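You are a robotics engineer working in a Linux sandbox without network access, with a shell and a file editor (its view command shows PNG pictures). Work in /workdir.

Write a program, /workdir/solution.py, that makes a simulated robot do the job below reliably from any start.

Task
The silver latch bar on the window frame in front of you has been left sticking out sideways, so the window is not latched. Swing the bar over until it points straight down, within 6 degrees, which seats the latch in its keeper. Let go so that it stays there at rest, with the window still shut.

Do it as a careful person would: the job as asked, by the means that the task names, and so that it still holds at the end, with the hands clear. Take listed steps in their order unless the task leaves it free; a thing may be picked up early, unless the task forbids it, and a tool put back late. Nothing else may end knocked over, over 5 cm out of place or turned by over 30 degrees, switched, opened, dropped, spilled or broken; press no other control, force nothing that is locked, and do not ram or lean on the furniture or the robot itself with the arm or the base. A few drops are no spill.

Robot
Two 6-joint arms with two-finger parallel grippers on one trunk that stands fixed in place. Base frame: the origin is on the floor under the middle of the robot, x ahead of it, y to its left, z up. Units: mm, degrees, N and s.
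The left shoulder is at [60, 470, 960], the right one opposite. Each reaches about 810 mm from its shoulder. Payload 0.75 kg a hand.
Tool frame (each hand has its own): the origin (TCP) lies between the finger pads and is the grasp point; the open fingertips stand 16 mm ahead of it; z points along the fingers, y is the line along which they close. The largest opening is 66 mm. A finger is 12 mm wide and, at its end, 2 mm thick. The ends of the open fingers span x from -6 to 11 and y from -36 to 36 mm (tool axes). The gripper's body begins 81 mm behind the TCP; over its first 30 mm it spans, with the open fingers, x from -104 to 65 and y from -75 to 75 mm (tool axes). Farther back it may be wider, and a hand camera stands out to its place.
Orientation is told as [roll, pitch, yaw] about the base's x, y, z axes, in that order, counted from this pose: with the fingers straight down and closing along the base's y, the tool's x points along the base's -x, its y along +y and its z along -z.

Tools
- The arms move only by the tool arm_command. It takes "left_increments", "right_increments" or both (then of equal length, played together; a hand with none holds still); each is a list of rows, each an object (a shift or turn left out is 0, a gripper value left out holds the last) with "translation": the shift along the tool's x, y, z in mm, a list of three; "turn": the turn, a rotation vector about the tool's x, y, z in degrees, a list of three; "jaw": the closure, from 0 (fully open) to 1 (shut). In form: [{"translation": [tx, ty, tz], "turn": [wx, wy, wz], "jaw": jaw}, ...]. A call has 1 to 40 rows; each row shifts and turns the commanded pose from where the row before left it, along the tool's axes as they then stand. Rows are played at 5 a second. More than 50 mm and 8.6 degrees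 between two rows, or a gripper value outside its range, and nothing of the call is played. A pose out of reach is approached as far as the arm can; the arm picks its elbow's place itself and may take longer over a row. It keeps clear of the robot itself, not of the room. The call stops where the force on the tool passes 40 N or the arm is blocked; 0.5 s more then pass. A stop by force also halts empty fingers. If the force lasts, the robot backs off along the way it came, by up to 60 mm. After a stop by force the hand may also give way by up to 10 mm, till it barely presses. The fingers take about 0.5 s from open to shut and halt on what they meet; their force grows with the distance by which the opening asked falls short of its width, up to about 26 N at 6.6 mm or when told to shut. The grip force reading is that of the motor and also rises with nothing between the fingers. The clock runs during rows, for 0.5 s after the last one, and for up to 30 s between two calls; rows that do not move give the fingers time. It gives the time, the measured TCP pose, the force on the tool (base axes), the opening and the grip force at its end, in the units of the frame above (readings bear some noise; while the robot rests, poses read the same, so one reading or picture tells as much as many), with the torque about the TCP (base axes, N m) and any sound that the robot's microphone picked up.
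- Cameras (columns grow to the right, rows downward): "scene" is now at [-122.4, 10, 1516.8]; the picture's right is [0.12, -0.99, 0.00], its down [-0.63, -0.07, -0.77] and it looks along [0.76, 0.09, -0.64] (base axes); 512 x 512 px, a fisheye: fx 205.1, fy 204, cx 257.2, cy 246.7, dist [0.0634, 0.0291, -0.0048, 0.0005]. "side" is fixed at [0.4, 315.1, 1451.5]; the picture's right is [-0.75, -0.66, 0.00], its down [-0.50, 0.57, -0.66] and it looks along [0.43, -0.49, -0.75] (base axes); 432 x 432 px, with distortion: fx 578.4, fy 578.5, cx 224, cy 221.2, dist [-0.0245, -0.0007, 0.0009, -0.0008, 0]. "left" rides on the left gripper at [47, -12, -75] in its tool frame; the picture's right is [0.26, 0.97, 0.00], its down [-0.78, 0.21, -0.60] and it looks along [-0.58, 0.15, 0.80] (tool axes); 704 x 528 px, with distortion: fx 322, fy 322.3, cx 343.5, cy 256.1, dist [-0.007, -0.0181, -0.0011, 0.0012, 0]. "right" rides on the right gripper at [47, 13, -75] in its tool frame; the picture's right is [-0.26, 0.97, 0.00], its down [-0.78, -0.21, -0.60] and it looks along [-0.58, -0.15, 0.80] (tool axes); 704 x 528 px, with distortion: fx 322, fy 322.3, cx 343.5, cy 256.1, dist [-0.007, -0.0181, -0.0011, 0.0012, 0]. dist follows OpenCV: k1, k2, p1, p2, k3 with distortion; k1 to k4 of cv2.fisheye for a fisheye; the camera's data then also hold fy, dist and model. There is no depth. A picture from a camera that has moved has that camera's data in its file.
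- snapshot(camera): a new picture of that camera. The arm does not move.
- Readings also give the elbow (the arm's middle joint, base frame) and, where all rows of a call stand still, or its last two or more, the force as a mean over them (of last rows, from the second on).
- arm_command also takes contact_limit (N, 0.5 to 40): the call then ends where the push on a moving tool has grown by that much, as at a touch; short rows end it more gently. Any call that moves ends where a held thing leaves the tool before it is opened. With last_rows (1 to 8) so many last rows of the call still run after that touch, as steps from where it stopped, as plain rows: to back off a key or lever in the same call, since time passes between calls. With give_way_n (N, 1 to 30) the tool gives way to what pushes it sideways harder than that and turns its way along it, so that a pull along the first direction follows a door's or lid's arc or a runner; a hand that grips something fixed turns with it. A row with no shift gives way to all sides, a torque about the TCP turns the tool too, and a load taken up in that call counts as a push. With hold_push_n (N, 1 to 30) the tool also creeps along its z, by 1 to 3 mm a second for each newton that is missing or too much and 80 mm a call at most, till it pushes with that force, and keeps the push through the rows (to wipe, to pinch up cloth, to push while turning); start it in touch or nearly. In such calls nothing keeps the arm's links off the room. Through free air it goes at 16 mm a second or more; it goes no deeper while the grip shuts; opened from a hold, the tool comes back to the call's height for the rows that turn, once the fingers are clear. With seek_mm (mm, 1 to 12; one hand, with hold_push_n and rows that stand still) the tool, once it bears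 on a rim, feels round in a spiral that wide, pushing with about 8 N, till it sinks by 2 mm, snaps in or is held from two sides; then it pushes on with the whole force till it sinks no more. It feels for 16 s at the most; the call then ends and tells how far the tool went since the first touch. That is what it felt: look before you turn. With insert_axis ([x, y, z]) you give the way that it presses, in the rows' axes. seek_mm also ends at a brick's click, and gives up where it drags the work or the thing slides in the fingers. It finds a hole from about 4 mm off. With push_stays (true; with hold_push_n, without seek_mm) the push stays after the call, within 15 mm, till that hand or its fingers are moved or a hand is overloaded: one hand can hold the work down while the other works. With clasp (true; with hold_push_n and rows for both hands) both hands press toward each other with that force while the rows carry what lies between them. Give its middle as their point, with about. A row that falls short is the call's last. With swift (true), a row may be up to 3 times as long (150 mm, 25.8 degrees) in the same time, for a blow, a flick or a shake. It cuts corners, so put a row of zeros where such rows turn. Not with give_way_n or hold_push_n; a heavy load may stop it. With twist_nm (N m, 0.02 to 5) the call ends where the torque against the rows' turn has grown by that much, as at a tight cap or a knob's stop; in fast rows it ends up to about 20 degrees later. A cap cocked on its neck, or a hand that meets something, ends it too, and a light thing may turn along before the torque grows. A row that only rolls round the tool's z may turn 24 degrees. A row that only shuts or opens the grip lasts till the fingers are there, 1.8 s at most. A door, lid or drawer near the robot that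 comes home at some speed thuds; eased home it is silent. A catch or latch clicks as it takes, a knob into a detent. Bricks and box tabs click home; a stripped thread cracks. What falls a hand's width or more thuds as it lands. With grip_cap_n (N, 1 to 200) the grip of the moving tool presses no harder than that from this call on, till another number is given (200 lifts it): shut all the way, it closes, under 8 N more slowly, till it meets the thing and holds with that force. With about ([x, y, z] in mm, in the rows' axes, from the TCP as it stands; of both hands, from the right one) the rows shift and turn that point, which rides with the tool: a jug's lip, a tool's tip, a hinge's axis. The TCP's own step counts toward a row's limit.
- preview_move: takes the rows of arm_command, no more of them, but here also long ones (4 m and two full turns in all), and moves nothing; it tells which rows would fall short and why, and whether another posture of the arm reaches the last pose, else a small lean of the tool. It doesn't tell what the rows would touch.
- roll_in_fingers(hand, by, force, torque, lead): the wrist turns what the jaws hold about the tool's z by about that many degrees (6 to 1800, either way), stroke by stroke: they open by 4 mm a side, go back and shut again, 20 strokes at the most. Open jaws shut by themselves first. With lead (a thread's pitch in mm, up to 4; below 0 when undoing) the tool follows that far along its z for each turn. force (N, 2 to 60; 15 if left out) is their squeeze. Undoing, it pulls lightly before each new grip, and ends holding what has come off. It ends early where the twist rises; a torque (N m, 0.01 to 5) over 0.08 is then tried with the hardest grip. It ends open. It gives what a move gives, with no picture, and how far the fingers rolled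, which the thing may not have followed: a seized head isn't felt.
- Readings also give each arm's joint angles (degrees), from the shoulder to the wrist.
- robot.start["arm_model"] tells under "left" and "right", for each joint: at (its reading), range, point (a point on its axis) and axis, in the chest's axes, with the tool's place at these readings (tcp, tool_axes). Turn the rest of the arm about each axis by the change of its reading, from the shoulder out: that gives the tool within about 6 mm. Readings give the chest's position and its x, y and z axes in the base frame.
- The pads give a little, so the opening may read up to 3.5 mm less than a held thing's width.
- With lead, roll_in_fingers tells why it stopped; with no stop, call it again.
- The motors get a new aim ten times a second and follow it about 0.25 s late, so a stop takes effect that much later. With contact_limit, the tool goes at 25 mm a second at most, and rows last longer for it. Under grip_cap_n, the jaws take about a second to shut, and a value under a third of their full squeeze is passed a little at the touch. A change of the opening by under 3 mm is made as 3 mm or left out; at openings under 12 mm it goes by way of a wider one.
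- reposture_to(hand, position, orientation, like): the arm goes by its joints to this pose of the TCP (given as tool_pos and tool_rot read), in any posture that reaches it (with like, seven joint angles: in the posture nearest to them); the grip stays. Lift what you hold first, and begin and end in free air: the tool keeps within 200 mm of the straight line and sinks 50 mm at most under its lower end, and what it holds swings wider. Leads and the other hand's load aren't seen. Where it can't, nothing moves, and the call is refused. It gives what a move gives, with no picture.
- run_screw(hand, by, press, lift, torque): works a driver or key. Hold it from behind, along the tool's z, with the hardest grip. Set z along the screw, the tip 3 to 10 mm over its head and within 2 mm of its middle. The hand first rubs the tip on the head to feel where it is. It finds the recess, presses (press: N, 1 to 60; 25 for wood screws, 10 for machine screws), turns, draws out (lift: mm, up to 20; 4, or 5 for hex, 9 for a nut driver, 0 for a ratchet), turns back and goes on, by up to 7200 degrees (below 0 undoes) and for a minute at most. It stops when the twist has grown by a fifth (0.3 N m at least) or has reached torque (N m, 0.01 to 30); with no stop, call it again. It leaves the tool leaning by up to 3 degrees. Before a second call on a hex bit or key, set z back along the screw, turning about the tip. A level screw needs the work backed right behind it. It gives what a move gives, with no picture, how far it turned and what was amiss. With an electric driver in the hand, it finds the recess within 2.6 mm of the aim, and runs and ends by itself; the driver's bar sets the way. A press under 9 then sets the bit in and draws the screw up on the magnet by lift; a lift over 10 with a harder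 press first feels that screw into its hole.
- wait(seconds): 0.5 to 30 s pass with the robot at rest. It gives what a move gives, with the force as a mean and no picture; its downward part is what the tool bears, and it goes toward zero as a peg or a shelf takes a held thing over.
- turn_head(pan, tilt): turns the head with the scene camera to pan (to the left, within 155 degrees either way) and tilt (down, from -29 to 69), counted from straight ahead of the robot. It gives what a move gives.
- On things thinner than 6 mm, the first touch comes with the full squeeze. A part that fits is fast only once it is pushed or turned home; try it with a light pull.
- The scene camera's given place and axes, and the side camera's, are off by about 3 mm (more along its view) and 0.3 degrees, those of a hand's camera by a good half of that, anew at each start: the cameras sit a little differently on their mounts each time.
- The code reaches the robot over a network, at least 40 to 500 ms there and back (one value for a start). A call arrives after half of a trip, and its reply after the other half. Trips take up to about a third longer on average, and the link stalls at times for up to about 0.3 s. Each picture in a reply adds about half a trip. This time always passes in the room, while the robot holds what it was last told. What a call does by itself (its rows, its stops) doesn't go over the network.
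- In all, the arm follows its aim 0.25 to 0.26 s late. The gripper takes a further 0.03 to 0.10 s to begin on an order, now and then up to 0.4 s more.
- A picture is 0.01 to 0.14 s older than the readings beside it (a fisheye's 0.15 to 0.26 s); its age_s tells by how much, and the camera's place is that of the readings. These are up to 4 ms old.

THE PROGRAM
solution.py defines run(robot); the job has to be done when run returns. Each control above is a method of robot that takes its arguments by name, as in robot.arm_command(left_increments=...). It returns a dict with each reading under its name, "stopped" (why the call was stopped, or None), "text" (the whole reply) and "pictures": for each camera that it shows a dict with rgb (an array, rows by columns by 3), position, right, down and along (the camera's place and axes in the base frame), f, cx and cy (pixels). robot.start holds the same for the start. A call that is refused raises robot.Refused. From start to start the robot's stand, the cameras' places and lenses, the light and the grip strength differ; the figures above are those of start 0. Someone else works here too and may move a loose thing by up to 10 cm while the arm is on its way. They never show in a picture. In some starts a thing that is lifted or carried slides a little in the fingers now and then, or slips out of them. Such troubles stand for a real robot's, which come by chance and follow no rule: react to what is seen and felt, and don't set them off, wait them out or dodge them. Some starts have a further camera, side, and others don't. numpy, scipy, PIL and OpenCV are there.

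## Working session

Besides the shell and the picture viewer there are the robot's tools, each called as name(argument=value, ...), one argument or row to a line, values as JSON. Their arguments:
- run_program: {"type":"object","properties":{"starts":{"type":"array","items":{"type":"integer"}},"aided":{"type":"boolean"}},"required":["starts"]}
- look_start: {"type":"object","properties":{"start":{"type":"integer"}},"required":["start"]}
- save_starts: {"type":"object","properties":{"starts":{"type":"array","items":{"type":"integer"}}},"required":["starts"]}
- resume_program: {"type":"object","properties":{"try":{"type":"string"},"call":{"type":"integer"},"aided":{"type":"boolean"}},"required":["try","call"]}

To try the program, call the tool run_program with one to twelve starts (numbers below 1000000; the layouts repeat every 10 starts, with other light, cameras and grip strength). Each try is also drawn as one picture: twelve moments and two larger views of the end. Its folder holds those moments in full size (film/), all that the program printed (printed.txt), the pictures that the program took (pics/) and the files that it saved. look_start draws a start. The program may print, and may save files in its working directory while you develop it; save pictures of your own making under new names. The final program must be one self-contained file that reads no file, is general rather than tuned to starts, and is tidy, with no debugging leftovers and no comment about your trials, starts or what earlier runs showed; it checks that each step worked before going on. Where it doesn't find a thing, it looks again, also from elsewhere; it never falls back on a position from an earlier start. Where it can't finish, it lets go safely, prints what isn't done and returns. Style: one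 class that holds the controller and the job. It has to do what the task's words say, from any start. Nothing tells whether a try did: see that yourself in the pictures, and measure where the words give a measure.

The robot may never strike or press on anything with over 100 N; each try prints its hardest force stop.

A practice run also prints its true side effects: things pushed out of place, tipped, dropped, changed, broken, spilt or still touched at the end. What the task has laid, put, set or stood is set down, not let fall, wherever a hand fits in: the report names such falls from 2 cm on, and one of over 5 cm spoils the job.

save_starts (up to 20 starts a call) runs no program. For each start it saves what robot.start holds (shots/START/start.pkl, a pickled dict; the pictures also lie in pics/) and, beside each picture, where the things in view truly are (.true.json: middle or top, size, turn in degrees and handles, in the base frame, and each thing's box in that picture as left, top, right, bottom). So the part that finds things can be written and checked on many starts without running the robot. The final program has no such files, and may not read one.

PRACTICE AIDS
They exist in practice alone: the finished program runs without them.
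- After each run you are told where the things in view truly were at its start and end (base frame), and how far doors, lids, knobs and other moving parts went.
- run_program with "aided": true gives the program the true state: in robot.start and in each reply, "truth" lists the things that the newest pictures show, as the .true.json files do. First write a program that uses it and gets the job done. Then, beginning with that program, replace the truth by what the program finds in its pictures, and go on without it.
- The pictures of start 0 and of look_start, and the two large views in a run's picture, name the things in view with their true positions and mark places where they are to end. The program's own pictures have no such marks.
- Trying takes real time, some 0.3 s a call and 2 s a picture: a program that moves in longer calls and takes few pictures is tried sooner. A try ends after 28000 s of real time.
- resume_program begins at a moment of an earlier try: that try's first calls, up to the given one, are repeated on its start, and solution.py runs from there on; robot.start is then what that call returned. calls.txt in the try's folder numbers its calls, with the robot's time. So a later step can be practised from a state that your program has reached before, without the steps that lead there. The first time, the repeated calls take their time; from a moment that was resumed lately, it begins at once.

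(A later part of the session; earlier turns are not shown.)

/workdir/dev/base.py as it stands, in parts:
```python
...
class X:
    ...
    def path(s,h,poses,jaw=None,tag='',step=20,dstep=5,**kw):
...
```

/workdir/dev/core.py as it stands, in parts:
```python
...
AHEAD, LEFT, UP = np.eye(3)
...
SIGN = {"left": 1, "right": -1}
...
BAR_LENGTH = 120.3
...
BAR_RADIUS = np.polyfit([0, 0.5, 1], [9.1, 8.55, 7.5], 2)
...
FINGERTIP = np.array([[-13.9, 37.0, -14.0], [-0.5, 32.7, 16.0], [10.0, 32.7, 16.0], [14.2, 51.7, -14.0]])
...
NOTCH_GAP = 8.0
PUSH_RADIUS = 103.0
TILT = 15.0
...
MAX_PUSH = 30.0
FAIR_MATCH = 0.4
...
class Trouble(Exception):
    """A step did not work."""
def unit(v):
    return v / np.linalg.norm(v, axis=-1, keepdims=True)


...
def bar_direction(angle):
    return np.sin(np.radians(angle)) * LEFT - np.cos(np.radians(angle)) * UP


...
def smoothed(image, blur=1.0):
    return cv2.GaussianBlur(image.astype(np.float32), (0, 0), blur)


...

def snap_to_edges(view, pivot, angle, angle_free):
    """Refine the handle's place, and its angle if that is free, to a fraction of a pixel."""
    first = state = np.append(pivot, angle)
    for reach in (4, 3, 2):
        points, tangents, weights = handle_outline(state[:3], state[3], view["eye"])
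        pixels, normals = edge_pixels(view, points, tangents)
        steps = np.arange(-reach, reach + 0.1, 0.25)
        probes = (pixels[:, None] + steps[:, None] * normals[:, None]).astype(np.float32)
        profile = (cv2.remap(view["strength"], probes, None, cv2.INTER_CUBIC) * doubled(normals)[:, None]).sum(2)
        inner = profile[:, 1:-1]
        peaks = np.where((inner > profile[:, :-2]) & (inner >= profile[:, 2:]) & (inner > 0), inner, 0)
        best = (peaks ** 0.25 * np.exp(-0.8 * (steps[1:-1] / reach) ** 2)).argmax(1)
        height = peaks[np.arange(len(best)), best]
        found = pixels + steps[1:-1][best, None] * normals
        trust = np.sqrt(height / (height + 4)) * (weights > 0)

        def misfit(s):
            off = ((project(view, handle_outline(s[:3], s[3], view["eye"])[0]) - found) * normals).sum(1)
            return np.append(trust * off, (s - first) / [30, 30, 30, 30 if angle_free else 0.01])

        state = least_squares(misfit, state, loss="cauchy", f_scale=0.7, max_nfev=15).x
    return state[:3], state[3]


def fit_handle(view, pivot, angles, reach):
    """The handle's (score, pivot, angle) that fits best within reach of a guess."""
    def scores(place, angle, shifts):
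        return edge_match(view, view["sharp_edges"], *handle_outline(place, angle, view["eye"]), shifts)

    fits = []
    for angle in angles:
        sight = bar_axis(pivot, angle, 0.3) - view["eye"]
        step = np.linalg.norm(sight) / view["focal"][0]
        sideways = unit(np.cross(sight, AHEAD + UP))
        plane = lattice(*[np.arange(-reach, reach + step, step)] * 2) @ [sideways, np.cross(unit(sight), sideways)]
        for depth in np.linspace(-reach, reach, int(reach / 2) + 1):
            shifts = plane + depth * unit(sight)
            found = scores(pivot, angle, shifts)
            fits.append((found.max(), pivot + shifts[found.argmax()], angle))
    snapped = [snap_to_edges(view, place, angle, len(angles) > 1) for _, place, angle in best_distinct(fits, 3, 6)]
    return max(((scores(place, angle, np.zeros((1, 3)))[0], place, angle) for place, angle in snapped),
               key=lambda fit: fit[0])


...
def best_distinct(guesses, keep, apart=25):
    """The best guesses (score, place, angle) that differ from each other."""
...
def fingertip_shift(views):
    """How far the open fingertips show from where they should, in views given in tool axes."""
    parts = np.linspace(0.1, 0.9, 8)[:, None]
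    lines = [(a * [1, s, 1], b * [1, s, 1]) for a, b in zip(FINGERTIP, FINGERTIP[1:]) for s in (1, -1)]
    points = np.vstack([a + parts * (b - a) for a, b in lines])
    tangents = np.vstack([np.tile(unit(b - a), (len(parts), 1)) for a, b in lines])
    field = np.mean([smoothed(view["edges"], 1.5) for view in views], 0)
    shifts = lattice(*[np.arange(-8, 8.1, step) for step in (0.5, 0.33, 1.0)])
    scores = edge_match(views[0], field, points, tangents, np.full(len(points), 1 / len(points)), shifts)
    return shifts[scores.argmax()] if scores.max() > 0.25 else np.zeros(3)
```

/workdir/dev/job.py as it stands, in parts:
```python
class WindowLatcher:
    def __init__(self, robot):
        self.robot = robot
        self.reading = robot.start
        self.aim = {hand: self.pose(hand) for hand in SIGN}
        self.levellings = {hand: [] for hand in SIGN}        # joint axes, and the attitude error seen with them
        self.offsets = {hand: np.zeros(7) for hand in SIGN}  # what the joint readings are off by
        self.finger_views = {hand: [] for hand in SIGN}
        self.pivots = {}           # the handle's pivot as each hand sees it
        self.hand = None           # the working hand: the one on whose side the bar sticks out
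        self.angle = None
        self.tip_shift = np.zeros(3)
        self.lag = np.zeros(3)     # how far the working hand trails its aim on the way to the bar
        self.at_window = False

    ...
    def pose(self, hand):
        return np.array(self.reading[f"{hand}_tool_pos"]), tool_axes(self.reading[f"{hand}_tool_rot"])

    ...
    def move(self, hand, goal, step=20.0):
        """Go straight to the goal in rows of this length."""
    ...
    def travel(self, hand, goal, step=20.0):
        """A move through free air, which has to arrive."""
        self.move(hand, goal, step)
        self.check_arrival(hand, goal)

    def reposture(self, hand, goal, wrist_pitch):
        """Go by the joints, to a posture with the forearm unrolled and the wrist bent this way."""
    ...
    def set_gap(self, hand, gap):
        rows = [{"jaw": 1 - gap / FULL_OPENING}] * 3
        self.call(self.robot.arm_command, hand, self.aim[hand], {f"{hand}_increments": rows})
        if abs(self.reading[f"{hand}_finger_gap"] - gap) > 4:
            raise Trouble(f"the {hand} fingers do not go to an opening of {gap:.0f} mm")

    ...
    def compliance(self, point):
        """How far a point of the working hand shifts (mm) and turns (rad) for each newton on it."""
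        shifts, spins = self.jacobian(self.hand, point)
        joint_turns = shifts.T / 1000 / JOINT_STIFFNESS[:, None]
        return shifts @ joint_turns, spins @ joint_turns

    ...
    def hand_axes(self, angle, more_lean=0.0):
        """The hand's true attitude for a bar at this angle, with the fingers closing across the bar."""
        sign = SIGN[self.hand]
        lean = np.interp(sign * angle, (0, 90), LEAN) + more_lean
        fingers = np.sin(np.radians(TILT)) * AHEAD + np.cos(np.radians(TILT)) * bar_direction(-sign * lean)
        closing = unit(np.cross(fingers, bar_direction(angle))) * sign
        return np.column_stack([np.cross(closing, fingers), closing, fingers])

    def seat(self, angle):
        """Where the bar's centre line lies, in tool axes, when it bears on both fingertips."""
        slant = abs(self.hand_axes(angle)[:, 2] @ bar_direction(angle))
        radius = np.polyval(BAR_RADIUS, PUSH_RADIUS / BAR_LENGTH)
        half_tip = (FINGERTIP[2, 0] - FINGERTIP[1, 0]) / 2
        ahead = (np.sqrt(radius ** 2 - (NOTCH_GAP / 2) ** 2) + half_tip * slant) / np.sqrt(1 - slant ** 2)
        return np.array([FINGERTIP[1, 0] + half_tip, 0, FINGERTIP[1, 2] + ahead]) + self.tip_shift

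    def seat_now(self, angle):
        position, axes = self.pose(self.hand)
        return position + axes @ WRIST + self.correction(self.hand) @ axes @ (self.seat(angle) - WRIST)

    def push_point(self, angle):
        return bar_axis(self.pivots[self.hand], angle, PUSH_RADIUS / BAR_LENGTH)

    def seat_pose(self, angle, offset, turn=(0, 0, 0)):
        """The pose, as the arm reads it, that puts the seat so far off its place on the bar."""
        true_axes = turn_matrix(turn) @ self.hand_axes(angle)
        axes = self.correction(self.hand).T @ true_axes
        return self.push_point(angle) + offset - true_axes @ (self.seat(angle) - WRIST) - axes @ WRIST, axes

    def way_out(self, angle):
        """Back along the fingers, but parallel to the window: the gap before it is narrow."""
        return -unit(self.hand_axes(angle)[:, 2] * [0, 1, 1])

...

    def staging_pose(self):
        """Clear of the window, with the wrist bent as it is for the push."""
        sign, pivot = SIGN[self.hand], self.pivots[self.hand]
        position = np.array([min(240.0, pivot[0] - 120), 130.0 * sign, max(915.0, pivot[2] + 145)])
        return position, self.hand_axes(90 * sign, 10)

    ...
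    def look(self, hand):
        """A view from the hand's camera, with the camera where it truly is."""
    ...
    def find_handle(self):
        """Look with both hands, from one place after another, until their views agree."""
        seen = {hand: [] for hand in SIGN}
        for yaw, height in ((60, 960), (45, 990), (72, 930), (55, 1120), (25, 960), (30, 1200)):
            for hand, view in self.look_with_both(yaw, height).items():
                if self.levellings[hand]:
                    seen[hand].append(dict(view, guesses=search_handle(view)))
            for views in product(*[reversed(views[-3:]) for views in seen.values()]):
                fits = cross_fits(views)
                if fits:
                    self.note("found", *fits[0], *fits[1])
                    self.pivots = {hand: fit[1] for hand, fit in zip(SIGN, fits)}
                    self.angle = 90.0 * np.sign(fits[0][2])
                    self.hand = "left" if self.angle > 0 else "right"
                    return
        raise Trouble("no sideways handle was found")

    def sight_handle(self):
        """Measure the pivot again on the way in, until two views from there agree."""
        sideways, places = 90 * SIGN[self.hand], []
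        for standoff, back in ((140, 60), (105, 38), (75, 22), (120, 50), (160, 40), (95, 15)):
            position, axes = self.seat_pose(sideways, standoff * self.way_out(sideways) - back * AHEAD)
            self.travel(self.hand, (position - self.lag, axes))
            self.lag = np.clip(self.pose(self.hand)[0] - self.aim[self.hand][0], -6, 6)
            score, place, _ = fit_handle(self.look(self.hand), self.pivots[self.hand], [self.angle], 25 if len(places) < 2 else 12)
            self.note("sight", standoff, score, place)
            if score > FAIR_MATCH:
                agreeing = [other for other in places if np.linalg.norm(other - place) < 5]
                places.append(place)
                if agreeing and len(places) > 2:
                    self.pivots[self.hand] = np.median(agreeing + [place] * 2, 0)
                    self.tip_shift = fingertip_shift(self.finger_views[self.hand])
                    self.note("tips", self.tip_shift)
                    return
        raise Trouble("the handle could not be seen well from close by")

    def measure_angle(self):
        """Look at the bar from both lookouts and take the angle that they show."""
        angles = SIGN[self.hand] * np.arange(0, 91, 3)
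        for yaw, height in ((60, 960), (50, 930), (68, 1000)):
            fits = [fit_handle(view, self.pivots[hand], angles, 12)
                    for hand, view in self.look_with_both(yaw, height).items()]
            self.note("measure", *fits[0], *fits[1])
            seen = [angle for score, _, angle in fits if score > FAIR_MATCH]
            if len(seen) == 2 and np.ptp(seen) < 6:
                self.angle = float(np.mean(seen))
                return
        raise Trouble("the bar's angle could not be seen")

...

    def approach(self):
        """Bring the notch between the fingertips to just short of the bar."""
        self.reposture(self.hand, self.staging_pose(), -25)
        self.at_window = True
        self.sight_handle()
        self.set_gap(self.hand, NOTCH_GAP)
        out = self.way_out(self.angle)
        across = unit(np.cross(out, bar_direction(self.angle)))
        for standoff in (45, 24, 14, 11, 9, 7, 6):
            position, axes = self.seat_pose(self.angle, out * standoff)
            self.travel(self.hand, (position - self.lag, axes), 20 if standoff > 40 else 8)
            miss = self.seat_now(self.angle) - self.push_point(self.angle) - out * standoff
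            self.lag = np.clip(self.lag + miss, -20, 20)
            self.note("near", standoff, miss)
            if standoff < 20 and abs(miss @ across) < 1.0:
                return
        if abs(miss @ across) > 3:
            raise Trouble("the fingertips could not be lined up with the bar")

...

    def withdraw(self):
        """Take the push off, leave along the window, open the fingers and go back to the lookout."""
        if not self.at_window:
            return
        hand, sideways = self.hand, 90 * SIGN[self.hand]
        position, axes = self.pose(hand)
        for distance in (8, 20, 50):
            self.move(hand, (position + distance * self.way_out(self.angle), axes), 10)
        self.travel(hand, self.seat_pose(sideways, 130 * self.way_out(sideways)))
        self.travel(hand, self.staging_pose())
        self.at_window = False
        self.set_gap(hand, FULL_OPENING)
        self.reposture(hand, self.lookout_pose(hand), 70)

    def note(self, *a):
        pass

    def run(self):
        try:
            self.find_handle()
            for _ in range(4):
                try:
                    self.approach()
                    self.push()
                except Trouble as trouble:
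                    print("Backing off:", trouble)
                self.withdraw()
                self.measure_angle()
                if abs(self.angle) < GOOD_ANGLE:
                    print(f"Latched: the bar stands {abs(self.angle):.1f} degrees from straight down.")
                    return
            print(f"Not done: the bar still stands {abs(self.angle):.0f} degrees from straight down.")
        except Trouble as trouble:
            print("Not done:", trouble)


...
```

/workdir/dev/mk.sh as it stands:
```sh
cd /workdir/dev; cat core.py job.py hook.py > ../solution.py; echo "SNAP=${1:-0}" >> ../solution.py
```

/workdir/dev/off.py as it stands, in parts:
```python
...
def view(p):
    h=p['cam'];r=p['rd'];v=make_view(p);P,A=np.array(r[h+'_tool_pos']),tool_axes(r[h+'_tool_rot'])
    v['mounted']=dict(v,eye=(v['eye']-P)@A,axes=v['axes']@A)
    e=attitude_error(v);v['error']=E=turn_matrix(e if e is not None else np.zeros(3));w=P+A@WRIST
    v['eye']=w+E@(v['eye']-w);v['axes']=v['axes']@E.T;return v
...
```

View /workdir/dev/z.png

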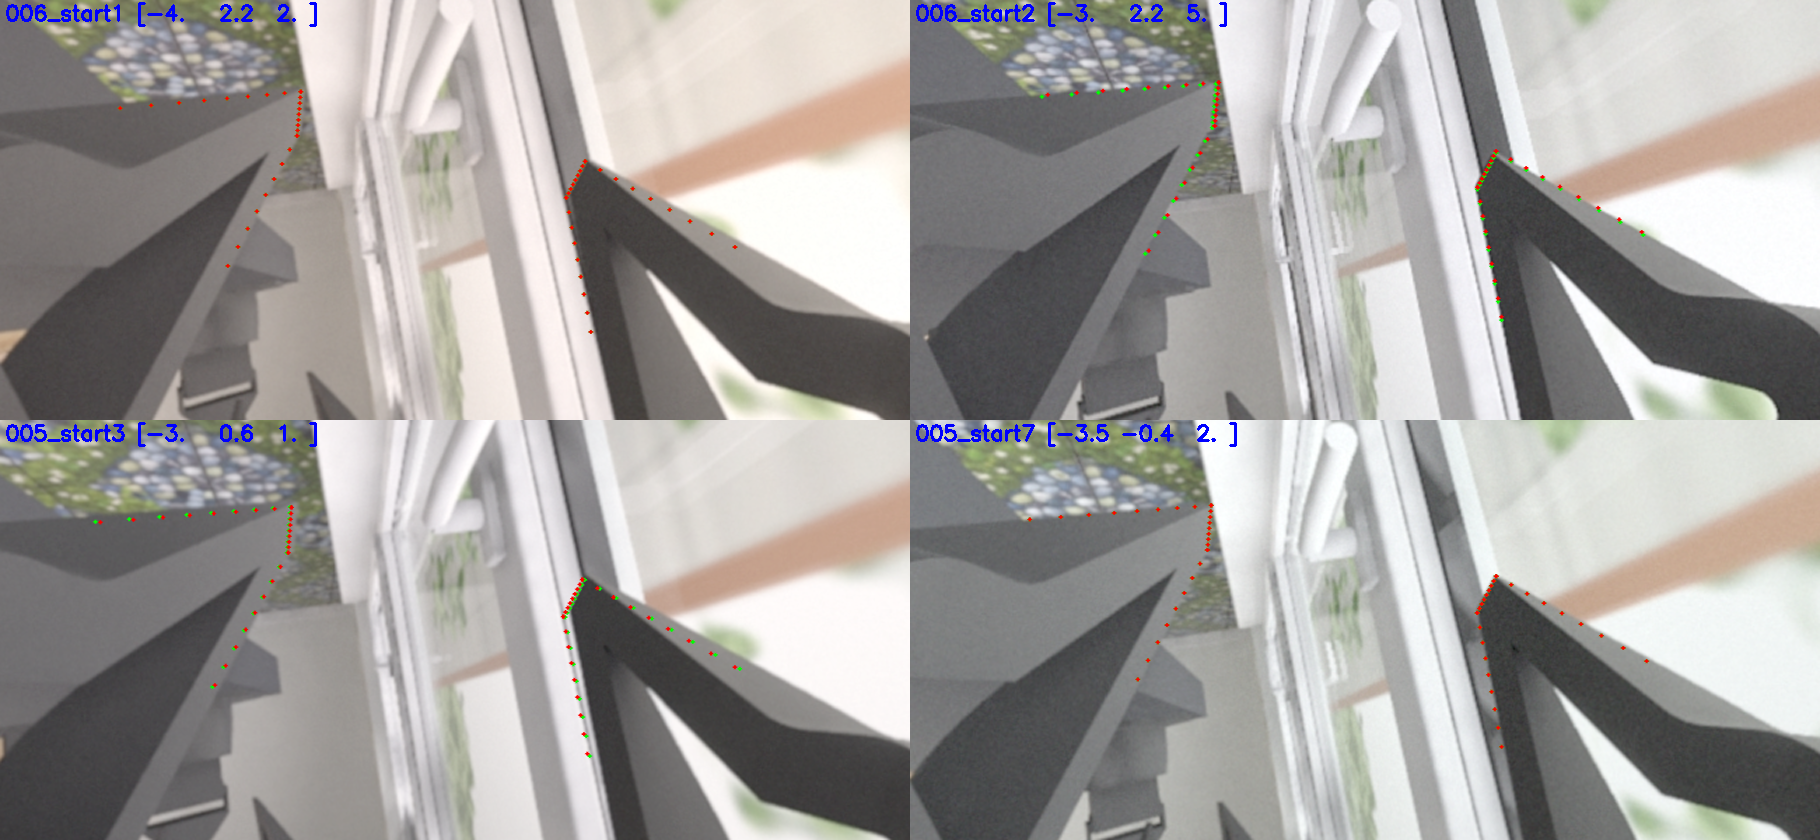

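```bash
cd /workdir/dev; python3 - <<'E'
s=open('core.py').read()
s=s.replace("def snap_to_edges(view, pivot, angle, angle_free):","def snap_to_edges(view, pivot, angle, doubt, angle_free):")
s=s.replace("(s - first) / [30, 30, 30, 30 if angle_free else 0.01]","(s - first) / [doubt, doubt, doubt, 10 if angle_free else 0.01]")
s=s.replace("    snapped = [snap_to_edges(view, place, angle, len(angles) > 1) for _, place, angle in best_distinct(fits, 3, 6)]","    snapped = [snap_to_edges(view, place, angle, reach / 4, len(angles) > 1)\n               for _, place, angle in best_distinct(fits, 3, 6)]")
s=s.replace('smoothed(view["edges"], 1.5)','smoothed(view["edges"])')
s=s.replace("PUSH_RADIUS = 103.0","PUSH_RADIUS = 108.0")
open('core.py','w').write(s)
s=open('job.py').read()
def rep(a,b,new):
    global s
    i=s.index(a);j=s.index(b,i) if b else len(s);s=s[:i]+new+s[j:]
s=s.replace('''        self.pivots = {}           # the handle's pivot as each hand sees it
''','''        self.far_pivots = {}       # the handle's pivot as each hand sees it from its lookout
''').replace('''        self.angle = None
''','''        self.pivot = None          # the pivot as that hand finds it from close by
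        self.angle = None
''')
s=s.replace("self.pivots[self.hand]","self.pivot").replace("self.pivots = {hand","self.far_pivots = {hand").replace("self.pivots[hand]","self.far_pivots[hand]")
s=s.replace('''                    self.hand = "left" if self.angle > 0 else "right"
''','''                    self.hand = "left" if self.angle > 0 else "right"
                    self.pivot = self.far_pivots[self.hand]
''')
s=s.replace('''        sign, pivot = SIGN[self.hand], self.pivot
        position = np.array([min(240.0, pivot[0] - 120), 130.0 * sign, max(915.0, pivot[2] + 145)])''','''        sign = SIGN[self.hand]
        position = np.array([min(240.0, self.pivot[0] - 120), 130.0 * sign, max(915.0, self.pivot[2] + 145)])''')
rep("    def seat(self","    def seat_now",'''    def seat(self, angle):
        """Where the bar's centre line lies, in tool axes, when it bears on the corners of both fingertips."""
        axes = self.hand_axes(angle)
        toward_bar = unit(np.cross(bar_direction(angle) @ axes, [0, 1, 0]))
        depth = np.sqrt(np.polyval(BAR_RADIUS, PUSH_RADIUS / BAR_LENGTH) ** 2 - (NOTCH_GAP / 2) ** 2)
        return FINGERTIP[2] * [1, 0, 1] + depth * toward_bar + self.tip_shift

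''')
rep("    def way_out","    def way_out",'''    def onward(self, angle):
        """The way in which the bar's end moves toward straight down."""
        return bar_direction(angle - 90 * SIGN[self.hand])

''')
rep("    def sight_handle","    def measure_angle",'''    def sight_handle(self):
        """Measure the pivot again on the way in, until three views from there agree."""
        places, agreed = [], 0
        for standoff, back in ((140, 60), (105, 38), (75, 22), (120, 50), (160, 40), (95, 15), (90, 30)):
            position, axes = self.seat_pose(self.angle, standoff * self.way_out(self.angle) - back * AHEAD)
            self.travel(self.hand, (position - self.lag, axes))
            self.lag = np.clip(self.pose(self.hand)[0] - self.aim[self.hand][0], -6, 6)
            score, place, _ = fit_handle(self.look(self.hand), self.pivot, [self.angle], 10 if agreed else 32)
            self.note("sight", standoff, score, place)
            if score > FAIR_MATCH:
                if any(np.linalg.norm(other - place) < 5 for other in places):
                    self.pivot, agreed = place, agreed + 1
                places.append(place)
            if agreed == 2:
                self.tip_shift = fingertip_shift(self.finger_views[self.hand])
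                self.note("tips", self.tip_shift)
                return
        raise Trouble("the handle could not be seen well from close by")

''')
s=s.replace("self.far_pivots[hand], angles, 12)","self.far_pivots[hand], angles, 8)")
rep("    def approach","    def withdraw",'''    def enter(self):
        """Bend the wrist for the push and go to the gap before the window."""
        self.reposture(self.hand, self.staging_pose(), -25)
        self.at_window = True
        if self.tip_shift is None:
            self.sight_handle()
        else:
            self.travel(self.hand, self.entry_pose())

    def line_up(self):
        """Bring the notch between the fingertips to just short of the bar."""
        self.set_gap(self.hand, NOTCH_GAP)
        back = -self.seat_direction(self.angle)
        across = np.cross(back, bar_direction(self.angle))
        for standoff in (38, 22, 13, 11, 9, 7, 6):
            position, axes = self.seat_pose(self.angle, back * standoff)
            self.travel(self.hand, (position - self.lag, axes), 20 if standoff > 30 else 8)
            miss = self.seat_now(self.angle) - self.push_point(self.angle) - back * standoff
            self.lag = np.clip(self.lag + miss, -20, 20)
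            self.note("near", standoff, miss)
            if standoff < 20 and abs(miss @ across) < 1.0:
                return
        if abs(miss @ across) > 3:
            raise Trouble("the fingertips could not be lined up with the bar")

    def push(self):
        """Push the bar round in short steps, harder where it falls behind, until its stop holds it."""
        sign = SIGN[self.hand]
        centre = (self.push_point(0) + self.push_point(180)) / 2
        to_go, force, held, radius = sign * self.angle, 0.0, 0, PUSH_RADIUS
        for count in range(40):
            goal = to_go - (3 if count == 0 else np.clip(to_go / 3, 1.5, 9))
            angle = sign * max(goal, 0)
            onward = self.onward(sign * goal)
            shift, turn = self.compliance(self.seat_now(angle))
            load = force * (onward + 0.1 * AHEAD)  # the part toward the window keeps the sash shut
            target = centre + radius * bar_direction(sign * goal) + shift @ load - self.lag
            ran = self.move(self.hand, self.seat_pose(angle, target - self.push_point(angle), turn @ load),
                            5 if goal > 8 else 1.5)
            aside, side, up = self.seat_now(angle) - centre
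            before, to_go = to_go, sign * np.degrees(np.arctan2(side, -up))
            self.note("push", goal, to_go, np.hypot(side, up), aside, force)
            self.angle = sign * np.clip(to_go, 0, 90)
            if abs(aside) > 8:
                self.pivot = self.pivot - 4 * np.sign(aside) * AHEAD
                raise Trouble("the bar slipped out of the fingertips")
            held = held + 1 if before - to_go < 0.6 else 0
            if not ran or to_go < -6 or held >= (6 if to_go > 3 else 2 if to_go > 1 else 1):
                return
            behind = np.radians(to_go - goal) * radius
            force = np.clip(force + 0.7 * behind / (onward @ shift @ onward), 0, MAX_PUSH)
            radius = np.clip(np.hypot(side, up), PUSH_RADIUS - 5, PUSH_RADIUS + 3)

''')
s=s.replace('''        back = -self.seat_direction(self.angle)
        across = np.cross(back, bar_direction(self.angle))
''','''        back = -self.onward(self.angle)
''').replace("miss @ across","miss[0]")
s=s.replace('''                    self.approach()
''','''                    self.enter()
                    self.line_up()
''')
s=s.replace("        self.tip_shift = np.zeros(3)\n","        self.tip_shift = np.zeros(3)\n        self.sighted = False\n")
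s=s.replace('''        if self.tip_shift is None:
            self.sight_handle()
        else:
            self.travel(self.hand, self.entry_pose())
''','''        if self.sighted:
            self.travel(self.hand, self.entry_pose())
        else:
            self.sight_handle()
            self.sighted = True
''')
s=s.replace('''    def staging_pose(self):''','''    def entry_pose(self):
        """Over the gap before the window, clear of the bar."""
        sideways = 90 * SIGN[self.hand]
        return self.seat_pose(sideways, 130 * self.way_out(sideways))

    def staging_pose(self):''')
s=s.replace("        hand, sideways = self.hand, 90 * SIGN[self.hand]\n","        hand = self.hand\n").replace("self.travel(hand, self.seat_pose(sideways, 130 * self.way_out(sideways)))","self.travel(hand, self.entry_pose())")
s=s.replace("self.seat_pose(self.angle, standoff * self.way_out(self.angle) - back * AHEAD)","self.seat_pose(sideways, standoff * self.way_out(sideways) - back * AHEAD)").replace("        places, agreed = [], 0\n","        sideways, places, agreed = 90 * SIGN[self.hand], [], 0\n")
open('job.py','w').write(s)
E
./mk.sh 0; python3 - <<'E'
import sys;sys.path.insert(0,'/workdir')
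import solution as S,numpy as np
for h in('left','right'):
    j=S.WindowLatcher.__new__(S.WindowLatcher);j.hand=h;j.tip_shift=np.zeros(3)
    for a in(90,0):
        a*=S.SIGN[h];print(h,a,j.seat(a).round(1),j.onward(a).round(2),j.hand_axes(a).T.round(2).tolist())
E
```

```text
left 90 [14.5  0.  20.9] [ 0.  0. -1.] [[0.24, 0.73, -0.64], [0.94, 0.0, 0.35], [0.26, -0.68, -0.68]]
left 0 [ 6.6  0.  21.7] [-0. -1. -0.] [[-0.15, 0.49, -0.86], [0.95, 0.3, 0.0], [0.26, -0.82, -0.51]]
right -90 [14.5  0.  11.1] [ 0.  0. -1.] [[-0.24, 0.73, 0.64], [0.94, -0.0, 0.35], [0.26, 0.68, -0.68]]
right 0 [ 6.6  0.  10.3] [ 0.  1. -0.] [[0.15, 0.49, 0.86], [0.95, -0.3, -0.0], [0.26, 0.82, -0.51]]
```

```bash
cd /workdir/dev; python3 - <<'E'
s=open('job.py').read()
def rep(a,b,new):
    global s
    i=s.index(a);j=s.index(b,i) if b else len(s);s=s[:i]+new+s[j:]
rep("    def seat(self","    def seat_now",'''    def seat(self, angle):
        """Where the bar's centre line passes the fingertips' middle, in tool axes, when it bears on both."""
        toward_bar = unit(np.cross(bar_direction(angle) @ self.hand_axes(angle), [0, 1, 0]))
        half_tip = (FINGERTIP[2] - FINGERTIP[1]) / 2
        depth = np.sqrt(np.polyval(BAR_RADIUS, PUSH_RADIUS / BAR_LENGTH) ** 2 - (NOTCH_GAP / 2) ** 2)
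        middle = (FINGERTIP[1] + half_tip) * [1, 0, 1] + self.tip_shift
        return middle + (depth + abs(half_tip @ toward_bar)) * toward_bar

''')
s=s.replace("closing = unit(np.cross(fingers, bar_direction(angle))) * sign","closing = unit(np.cross(fingers, bar_direction(angle)))")
open('job.py','w').write(s)
E
./mk.sh 0; python3 - <<'E'
import sys;sys.path.insert(0,'/workdir')
import solution as S,numpy as np
for h in('left','right'):
    j=S.WindowLatcher.__new__(S.WindowLatcher);j.hand=h;j.tip_shift=np.zeros(3)
    for a in(90,40,0):
        a*=S.SIGN[h];print(h,a,j.seat(a).round(1),j.onward(a).round(2),j.hand_axes(a).T.round(2).tolist())
E
cat > summ.py <<'E'
import sys,glob,re
for d in sorted(glob.glob('/workdir/runs/%s_*'%sys.argv[1]),key=lambda d:int(d.split('start')[1])):
    L=open(d+'/notes.txt').read().split('\n');P=[l for l in L if ' push ' in l]
    def f(l):
        t=l.split();return '%s/%s r%s x%s f%s F%s g%s'%(t[3],t[-1].strip('[]'),t[4],t[5],t[6],t[t.index('gap')-1],t[t.index('gap')+1])
    print(d.split('_')[-1],'found',[re.findall(r'(?:found|90.0) (0\.\d+)',l) for l in L if ' found ' in l][0],'sight',[l.split()[3] for l in L if ' sight ' in l],'near',sum(' near ' in l for l in L),'push',len(P),'meas',[re.findall(r'\] (\S+)',l)+re.findall(r'(\S+) \[',l) for l in L if ' measure ' in l])
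    if P: print('    ',' | '.join(f(P[k]) for k in (1,len(P)//3,-3,-2,-1) if len(P)>3))
E
```

```text
left 90 [11.7  0.  23.5] [ 0.  0. -1.] [[0.24, 0.73, -0.64], [0.94, 0.0, 0.35], [0.26, -0.68, -0.68]]
left 40 [ 5.   0.  22.8] [-0.   -0.77 -0.64] [[0.01, 0.61, -0.79], [0.97, 0.2, 0.17], [0.26, -0.76, -0.59]]
left 0 [-0.  0. 24.] [-0. -1. -0.] [[-0.15, 0.49, -0.86], [0.95, 0.3, 0.0], [0.26, -0.82, -0.51]]
right -90 [11.7  0.  23.5] [ 0.  0. -1.] [[0.24, -0.73, -0.64], [-0.94, 0.0, -0.35], [0.26, 0.68, -0.68]]
right -40 [ 5.   0.  22.8] [ 0.    0.77 -0.64] [[0.01, -0.61, -0.79], [-0.97, 0.2, -0.17], [0.26, 0.76, -0.59]]
right 0 [-0.  0. 24.] [ 0.  1. -0.] [[-0.15, -0.49, -0.86], [-0.95, 0.3, 0.0], [0.26, 0.82, -0.51]]
```

run_program(
  starts=[3,4,5,6,7,8,9,10,11,12],
  aided=true,
)

```text
start 3: the program ran to its end; ended at 76 s after 43 calls; force stops 1, the hardest at 40 N; side effects: none; picture: runs/007_start3/film.png
truly, at the start (base frame, mm): left window handle middle [379.0, -33.0, 768.0], turned to 90.0 degrees (shut 0.0, open 90.0); left window sash middle [455.0, 370.0, 1165.0], turned to 0.0 degrees (shut 0.0, open 80.0)
truly, at the end (base frame, mm): left window handle middle [379.0, -75.0, 727.0], turned to -0.0 degrees (shut 0.0, open 90.0); left window sash middle [455.0, 370.0, 1165.0], turned to 0.0 degrees (shut 0.0, open 80.0)
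truly, parts that move: left window handle turns from 0 (shut) to 90 (open) degrees: 90 at the start, -0 to 90 on the way, -0 at the end; left window sash turns from 0 (shut) to 80 (open) degrees: 0 at the start, 0 to 0 on the way, 0 at the end
  !! 32 ['stopped in row 3 (left hand): the force on the tool passed its limit at 40 N (the readings are from after the stop); the commanded pose is now the m
Latched: the bar stands 0.1 degrees from straight down.

start 4: the program ran to its end; ended at 63 s after 41 calls; force stops 1, the hardest at 40 N; side effects: none; picture: runs/007_start4/film.png
truly, at the start (base frame, mm): left window handle middle [329.0, 17.0, 768.0], turned to 90.0 degrees (shut 0.0, open 90.0); left window sash middle [405.0, 420.0, 1165.0], turned to 0.0 degrees (shut 0.0, open 80.0)
truly, at the end (base frame, mm): left window handle middle [329.0, -25.0, 727.0], turned to -0.0 degrees (shut 0.0, open 90.0); left window sash middle [405.0, 420.0, 1165.0], turned to 0.0 degrees (shut 0.0, open 80.0)
truly, parts that move: left window handle turns from 0 (shut) to 90 (open) degrees: 90 at the start, -0 to 90 on the way, -0 at the end; left window sash turns from 0 (shut) to 80 (open) degrees: 0 at the start, 0 to 0 on the way, 0 at the end
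  !! 30 ['stopped in row 3 (left hand): the force on the tool passed its limit at 40 N (the readings are from after the stop); the commanded pose is now the m
  !! 31 ['stopped in row 1 (left hand): the held thing left the tool; the commanded pose is now the measured one']
Latched: the bar stands 2.9 degrees from straight down.

start 5: the program ran to its end; ended at 77 s after 40 calls; force stops 1, the hardest at 40 N; side effects: none; picture: runs/007_start5/film.png
truly, at the start (base frame, mm): left window handle middle [329.0, -33.0, 768.0], turned to 90.0 degrees (shut 0.0, open 90.0); left window sash middle [405.0, 370.0, 1165.0], turned to 0.0 degrees (shut 0.0, open 80.0)
truly, at the end (base frame, mm): left window handle middle [329.0, -75.0, 727.0], turned to -0.0 degrees (shut 0.0, open 90.0); left window sash middle [405.0, 370.0, 1165.0], turned to 0.0 degrees (shut 0.0, open 80.0)
truly, parts that move: left window handle turns from 0 (shut) to 90 (open) degrees: 90 at the start, -0 to 90 on the way, -0 at the end; left window sash turns from 0 (shut) to 80 (open) degrees: 0 at the start, 0 to 0 on the way, 0 at the end
  !! 29 ['stopped in row 3 (left hand): the force on the tool passed its limit at 40 N (the readings are from after the stop); the commanded pose is now the m
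Latched: the bar stands 0.0 degrees from straight down.

start 6: the program ran to its end; ended at 64 s after 44 calls; force stops 1, the hardest at 40 N; side effects: none; picture: runs/007_start6/film.png
truly, at the start (base frame, mm): left window handle middle [379.0, -33.0, 768.0], turned to 90.0 degrees (shut 0.0, open 90.0); left window sash middle [455.0, 370.0, 1165.0], turned to 0.0 degrees (shut 0.0, open 80.0)
truly, at the end (base frame, mm): left window handle middle [379.0, -75.0, 727.0], turned to -0.0 degrees (shut 0.0, open 90.0); left window sash middle [455.0, 370.0, 1165.0], turned to -0.0 degrees (shut 0.0, open 80.0)
truly, parts that move: left window handle turns from 0 (shut) to 90 (open) degrees: 90 at the start, -0 to 90 on the way, -0 at the end; left window sash turns from 0 (shut) to 80 (open) degrees: 0 at the start, 0 to 0 on the way, -0 at the end
  !! 33 ['stopped in row 3 (left hand): the force on the tool passed its limit at 40 N (the readings are from after the stop); the commanded pose is now the m
Latched: the bar stands 0.3 degrees from straight down.

start 7: the program ran to its end; ended at 57 s after 40 calls; force stops 1, the hardest at 40 N; side effects: none; picture: runs/007_start7/film.png
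truly, at the start (base frame, mm): left window handle middle [329.0, 17.0, 768.0], turned to 90.0 degrees (shut 0.0, open 90.0); left window sash middle [405.0, 420.0, 1165.0], turned to -0.0 degrees (shut 0.0, open 80.0)
truly, at the end (base frame, mm): left window handle middle [329.0, -25.0, 727.0], turned to -0.0 degrees (shut 0.0, open 90.0); left window sash middle [405.0, 420.0, 1165.0], turned to 0.0 degrees (shut 0.0, open 80.0)
truly, parts that move: left window handle turns from 0 (shut) to 90 (open) degrees: 90 at the start, -0 to 90 on the way, -0 at the end; left window sash turns from 0 (shut) to 80 (open) degrees: -0 at the start, -0 to -0 on the way, 0 at the end
  !! 29 ['stopped in row 3 (left hand): the force on the tool passed its limit at 40 N (the readings are from after the stop); the commanded pose is now the m
Latched: the bar stands 0.8 degrees from straight down.

start 8: the program ran to its end; ended at 57 s after 40 calls; force stops 1, the hardest at 40 N; side effects: none; picture: runs/007_start8/film.png
truly, at the start (base frame, mm): left window handle middle [329.0, -33.0, 768.0], turned to 90.0 degrees (shut 0.0, open 90.0); left window sash middle [405.0, 370.0, 1165.0], turned to 0.0 degrees (shut 0.0, open 80.0)
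truly, at the end (base frame, mm): left window handle middle [329.0, -75.0, 727.0], turned to -0.0 degrees (shut 0.0, open 90.0); left window sash middle [405.0, 370.0, 1165.0], turned to -0.0 degrees (shut 0.0, open 80.0)
truly, parts that move: left window handle turns from 0 (shut) to 90 (open) degrees: 90 at the start, -0 to 90 on the way, -0 at the end; left window sash turns from 0 (shut) to 80 (open) degrees: 0 at the start, 0 to 0 on the way, -0 at the end
  !! 29 ['stopped in row 3 (left hand): the force on the tool passed its limit at 40 N (the readings are from after the stop); the commanded pose is now the m
  !! 30 ['stopped in row 1 (left hand): the held thing left the tool; the commanded pose is now the measured one']
Latched: the bar stands 0.1 degrees from straight down.

start 9: the program ran to its end; ended at 64 s after 41 calls; force stops 1, the hardest at 40 N; side effects: none; picture: runs/007_start9/film.png
truly, at the start (base frame, mm): left window handle middle [379.0, -33.0, 768.0], turned to 90.0 degrees (shut 0.0, open 90.0); left window sash middle [455.0, 370.0, 1165.0], turned to 0.0 degrees (shut 0.0, open 80.0)
truly, at the end (base frame, mm): left window handle middle [379.0, -75.0, 727.0], turned to -0.0 degrees (shut 0.0, open 90.0); left window sash middle [455.0, 370.0, 1165.0], turned to 0.0 degrees (shut 0.0, open 80.0)
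truly, parts that move: left window handle turns from 0 (shut) to 90 (open) degrees: 90 at the start, -0 to 90 on the way, -0 at the end; left window sash turns from 0 (shut) to 80 (open) degrees: 0 at the start, 0 to 0 on the way, 0 at the end
  !! 30 ['stopped in row 2 (left hand): the force on the tool passed its limit at 40 N (the readings are from after the stop); the commanded pose is now the m
  !! 31 ['stopped in row 1 (left hand): the held thing left the tool; the commanded pose is now the measured one']
Latched: the bar stands 1.1 degrees from straight down.

start 10: the program ran to its end; ended at 70 s after 42 calls; force stops 1, the hardest at 40 N; side effects: none; picture: runs/007_start10/film.png
truly, at the start (base frame, mm): left window handle middle [379.0, -33.0, 768.0], turned to 90.0 degrees (shut 0.0, open 90.0); left window sash middle [455.0, 370.0, 1165.0], turned to 0.0 degrees (shut 0.0, open 80.0)
truly, at the end (base frame, mm): left window handle middle [379.0, -75.0, 727.0], turned to 0.0 degrees (shut 0.0, open 90.0); left window sash middle [455.0, 370.0, 1165.0], turned to 0.0 degrees (shut 0.0, open 80.0)
truly, parts that move: left window handle turns from 0 (shut) to 90 (open) degrees: 90 at the start, -0 to 90 on the way, 0 at the end; left window sash turns from 0 (shut) to 80 (open) degrees: 0 at the start, 0 to 0 on the way, 0 at the end
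  !! 31 ['stopped in row 3 (left hand): the force on the tool passed its limit at 40 N (the readings are from after the stop); the commanded pose is now the m
Latched: the bar stands 0.1 degrees from straight down.

start 11: the program ran to its end; ended at 64 s after 47 calls; force stops 1, the hardest at 40 N; side effects: none; picture: runs/007_start11/film.png
truly, at the start (base frame, mm): left window handle middle [329.0, 17.0, 768.0], turned to 90.0 degrees (shut 0.0, open 90.0); left window sash middle [405.0, 420.0, 1165.0], turned to 0.0 degrees (shut 0.0, open 80.0)
truly, at the end (base frame, mm): left window handle middle [329.0, -25.0, 727.0], turned to -0.0 degrees (shut 0.0, open 90.0); left window sash middle [405.0, 420.0, 1165.0], turned to 0.0 degrees (shut 0.0, open 80.0)
truly, parts that move: left window handle turns from 0 (shut) to 90 (open) degrees: 90 at the start, -0 to 90 on the way, -0 at the end; left window sash turns from 0 (shut) to 80 (open) degrees: 0 at the start, 0 to 0 on the way, 0 at the end
  !! 36 ['stopped in row 2 (left hand): the force on the tool passed its limit at 40 N (the readings are from after the stop); the commanded pose is now the m
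Latched: the bar stands 2.2 degrees from straight down.

start 12: the program ran to its end; ended at 59 s after 42 calls; force stops 1, the hardest at 40 N; side effects: none; picture: runs/007_start12/film.png
truly, at the start (base frame, mm): left window handle middle [329.0, -33.0, 768.0], turned to 90.0 degrees (shut 0.0, open 90.0); left window sash middle [405.0, 370.0, 1165.0], turned to 0.0 degrees (shut 0.0, open 80.0)
truly, at the end (base frame, mm): left window handle middle [329.0, -75.0, 727.0], turned to -0.0 degrees (shut 0.0, open 90.0); left window sash middle [405.0, 370.0, 1165.0], turned to 0.0 degrees (shut 0.0, open 80.0)
truly, parts that move: left window handle turns from 0 (shut) to 90 (open) degrees: 90 at the start, -0 to 90 on the way, -0 at the end; left window sash turns from 0 (shut) to 80 (open) degrees: 0 at the start, 0 to 0 on the way, 0 at the end
  !! 31 ['stopped in row 3 (left hand): the force on the tool passed its limit at 40 N (the readings are from after the stop); the commanded pose is now the m
Latched: the bar stands 0.1 degrees from straight down.
```

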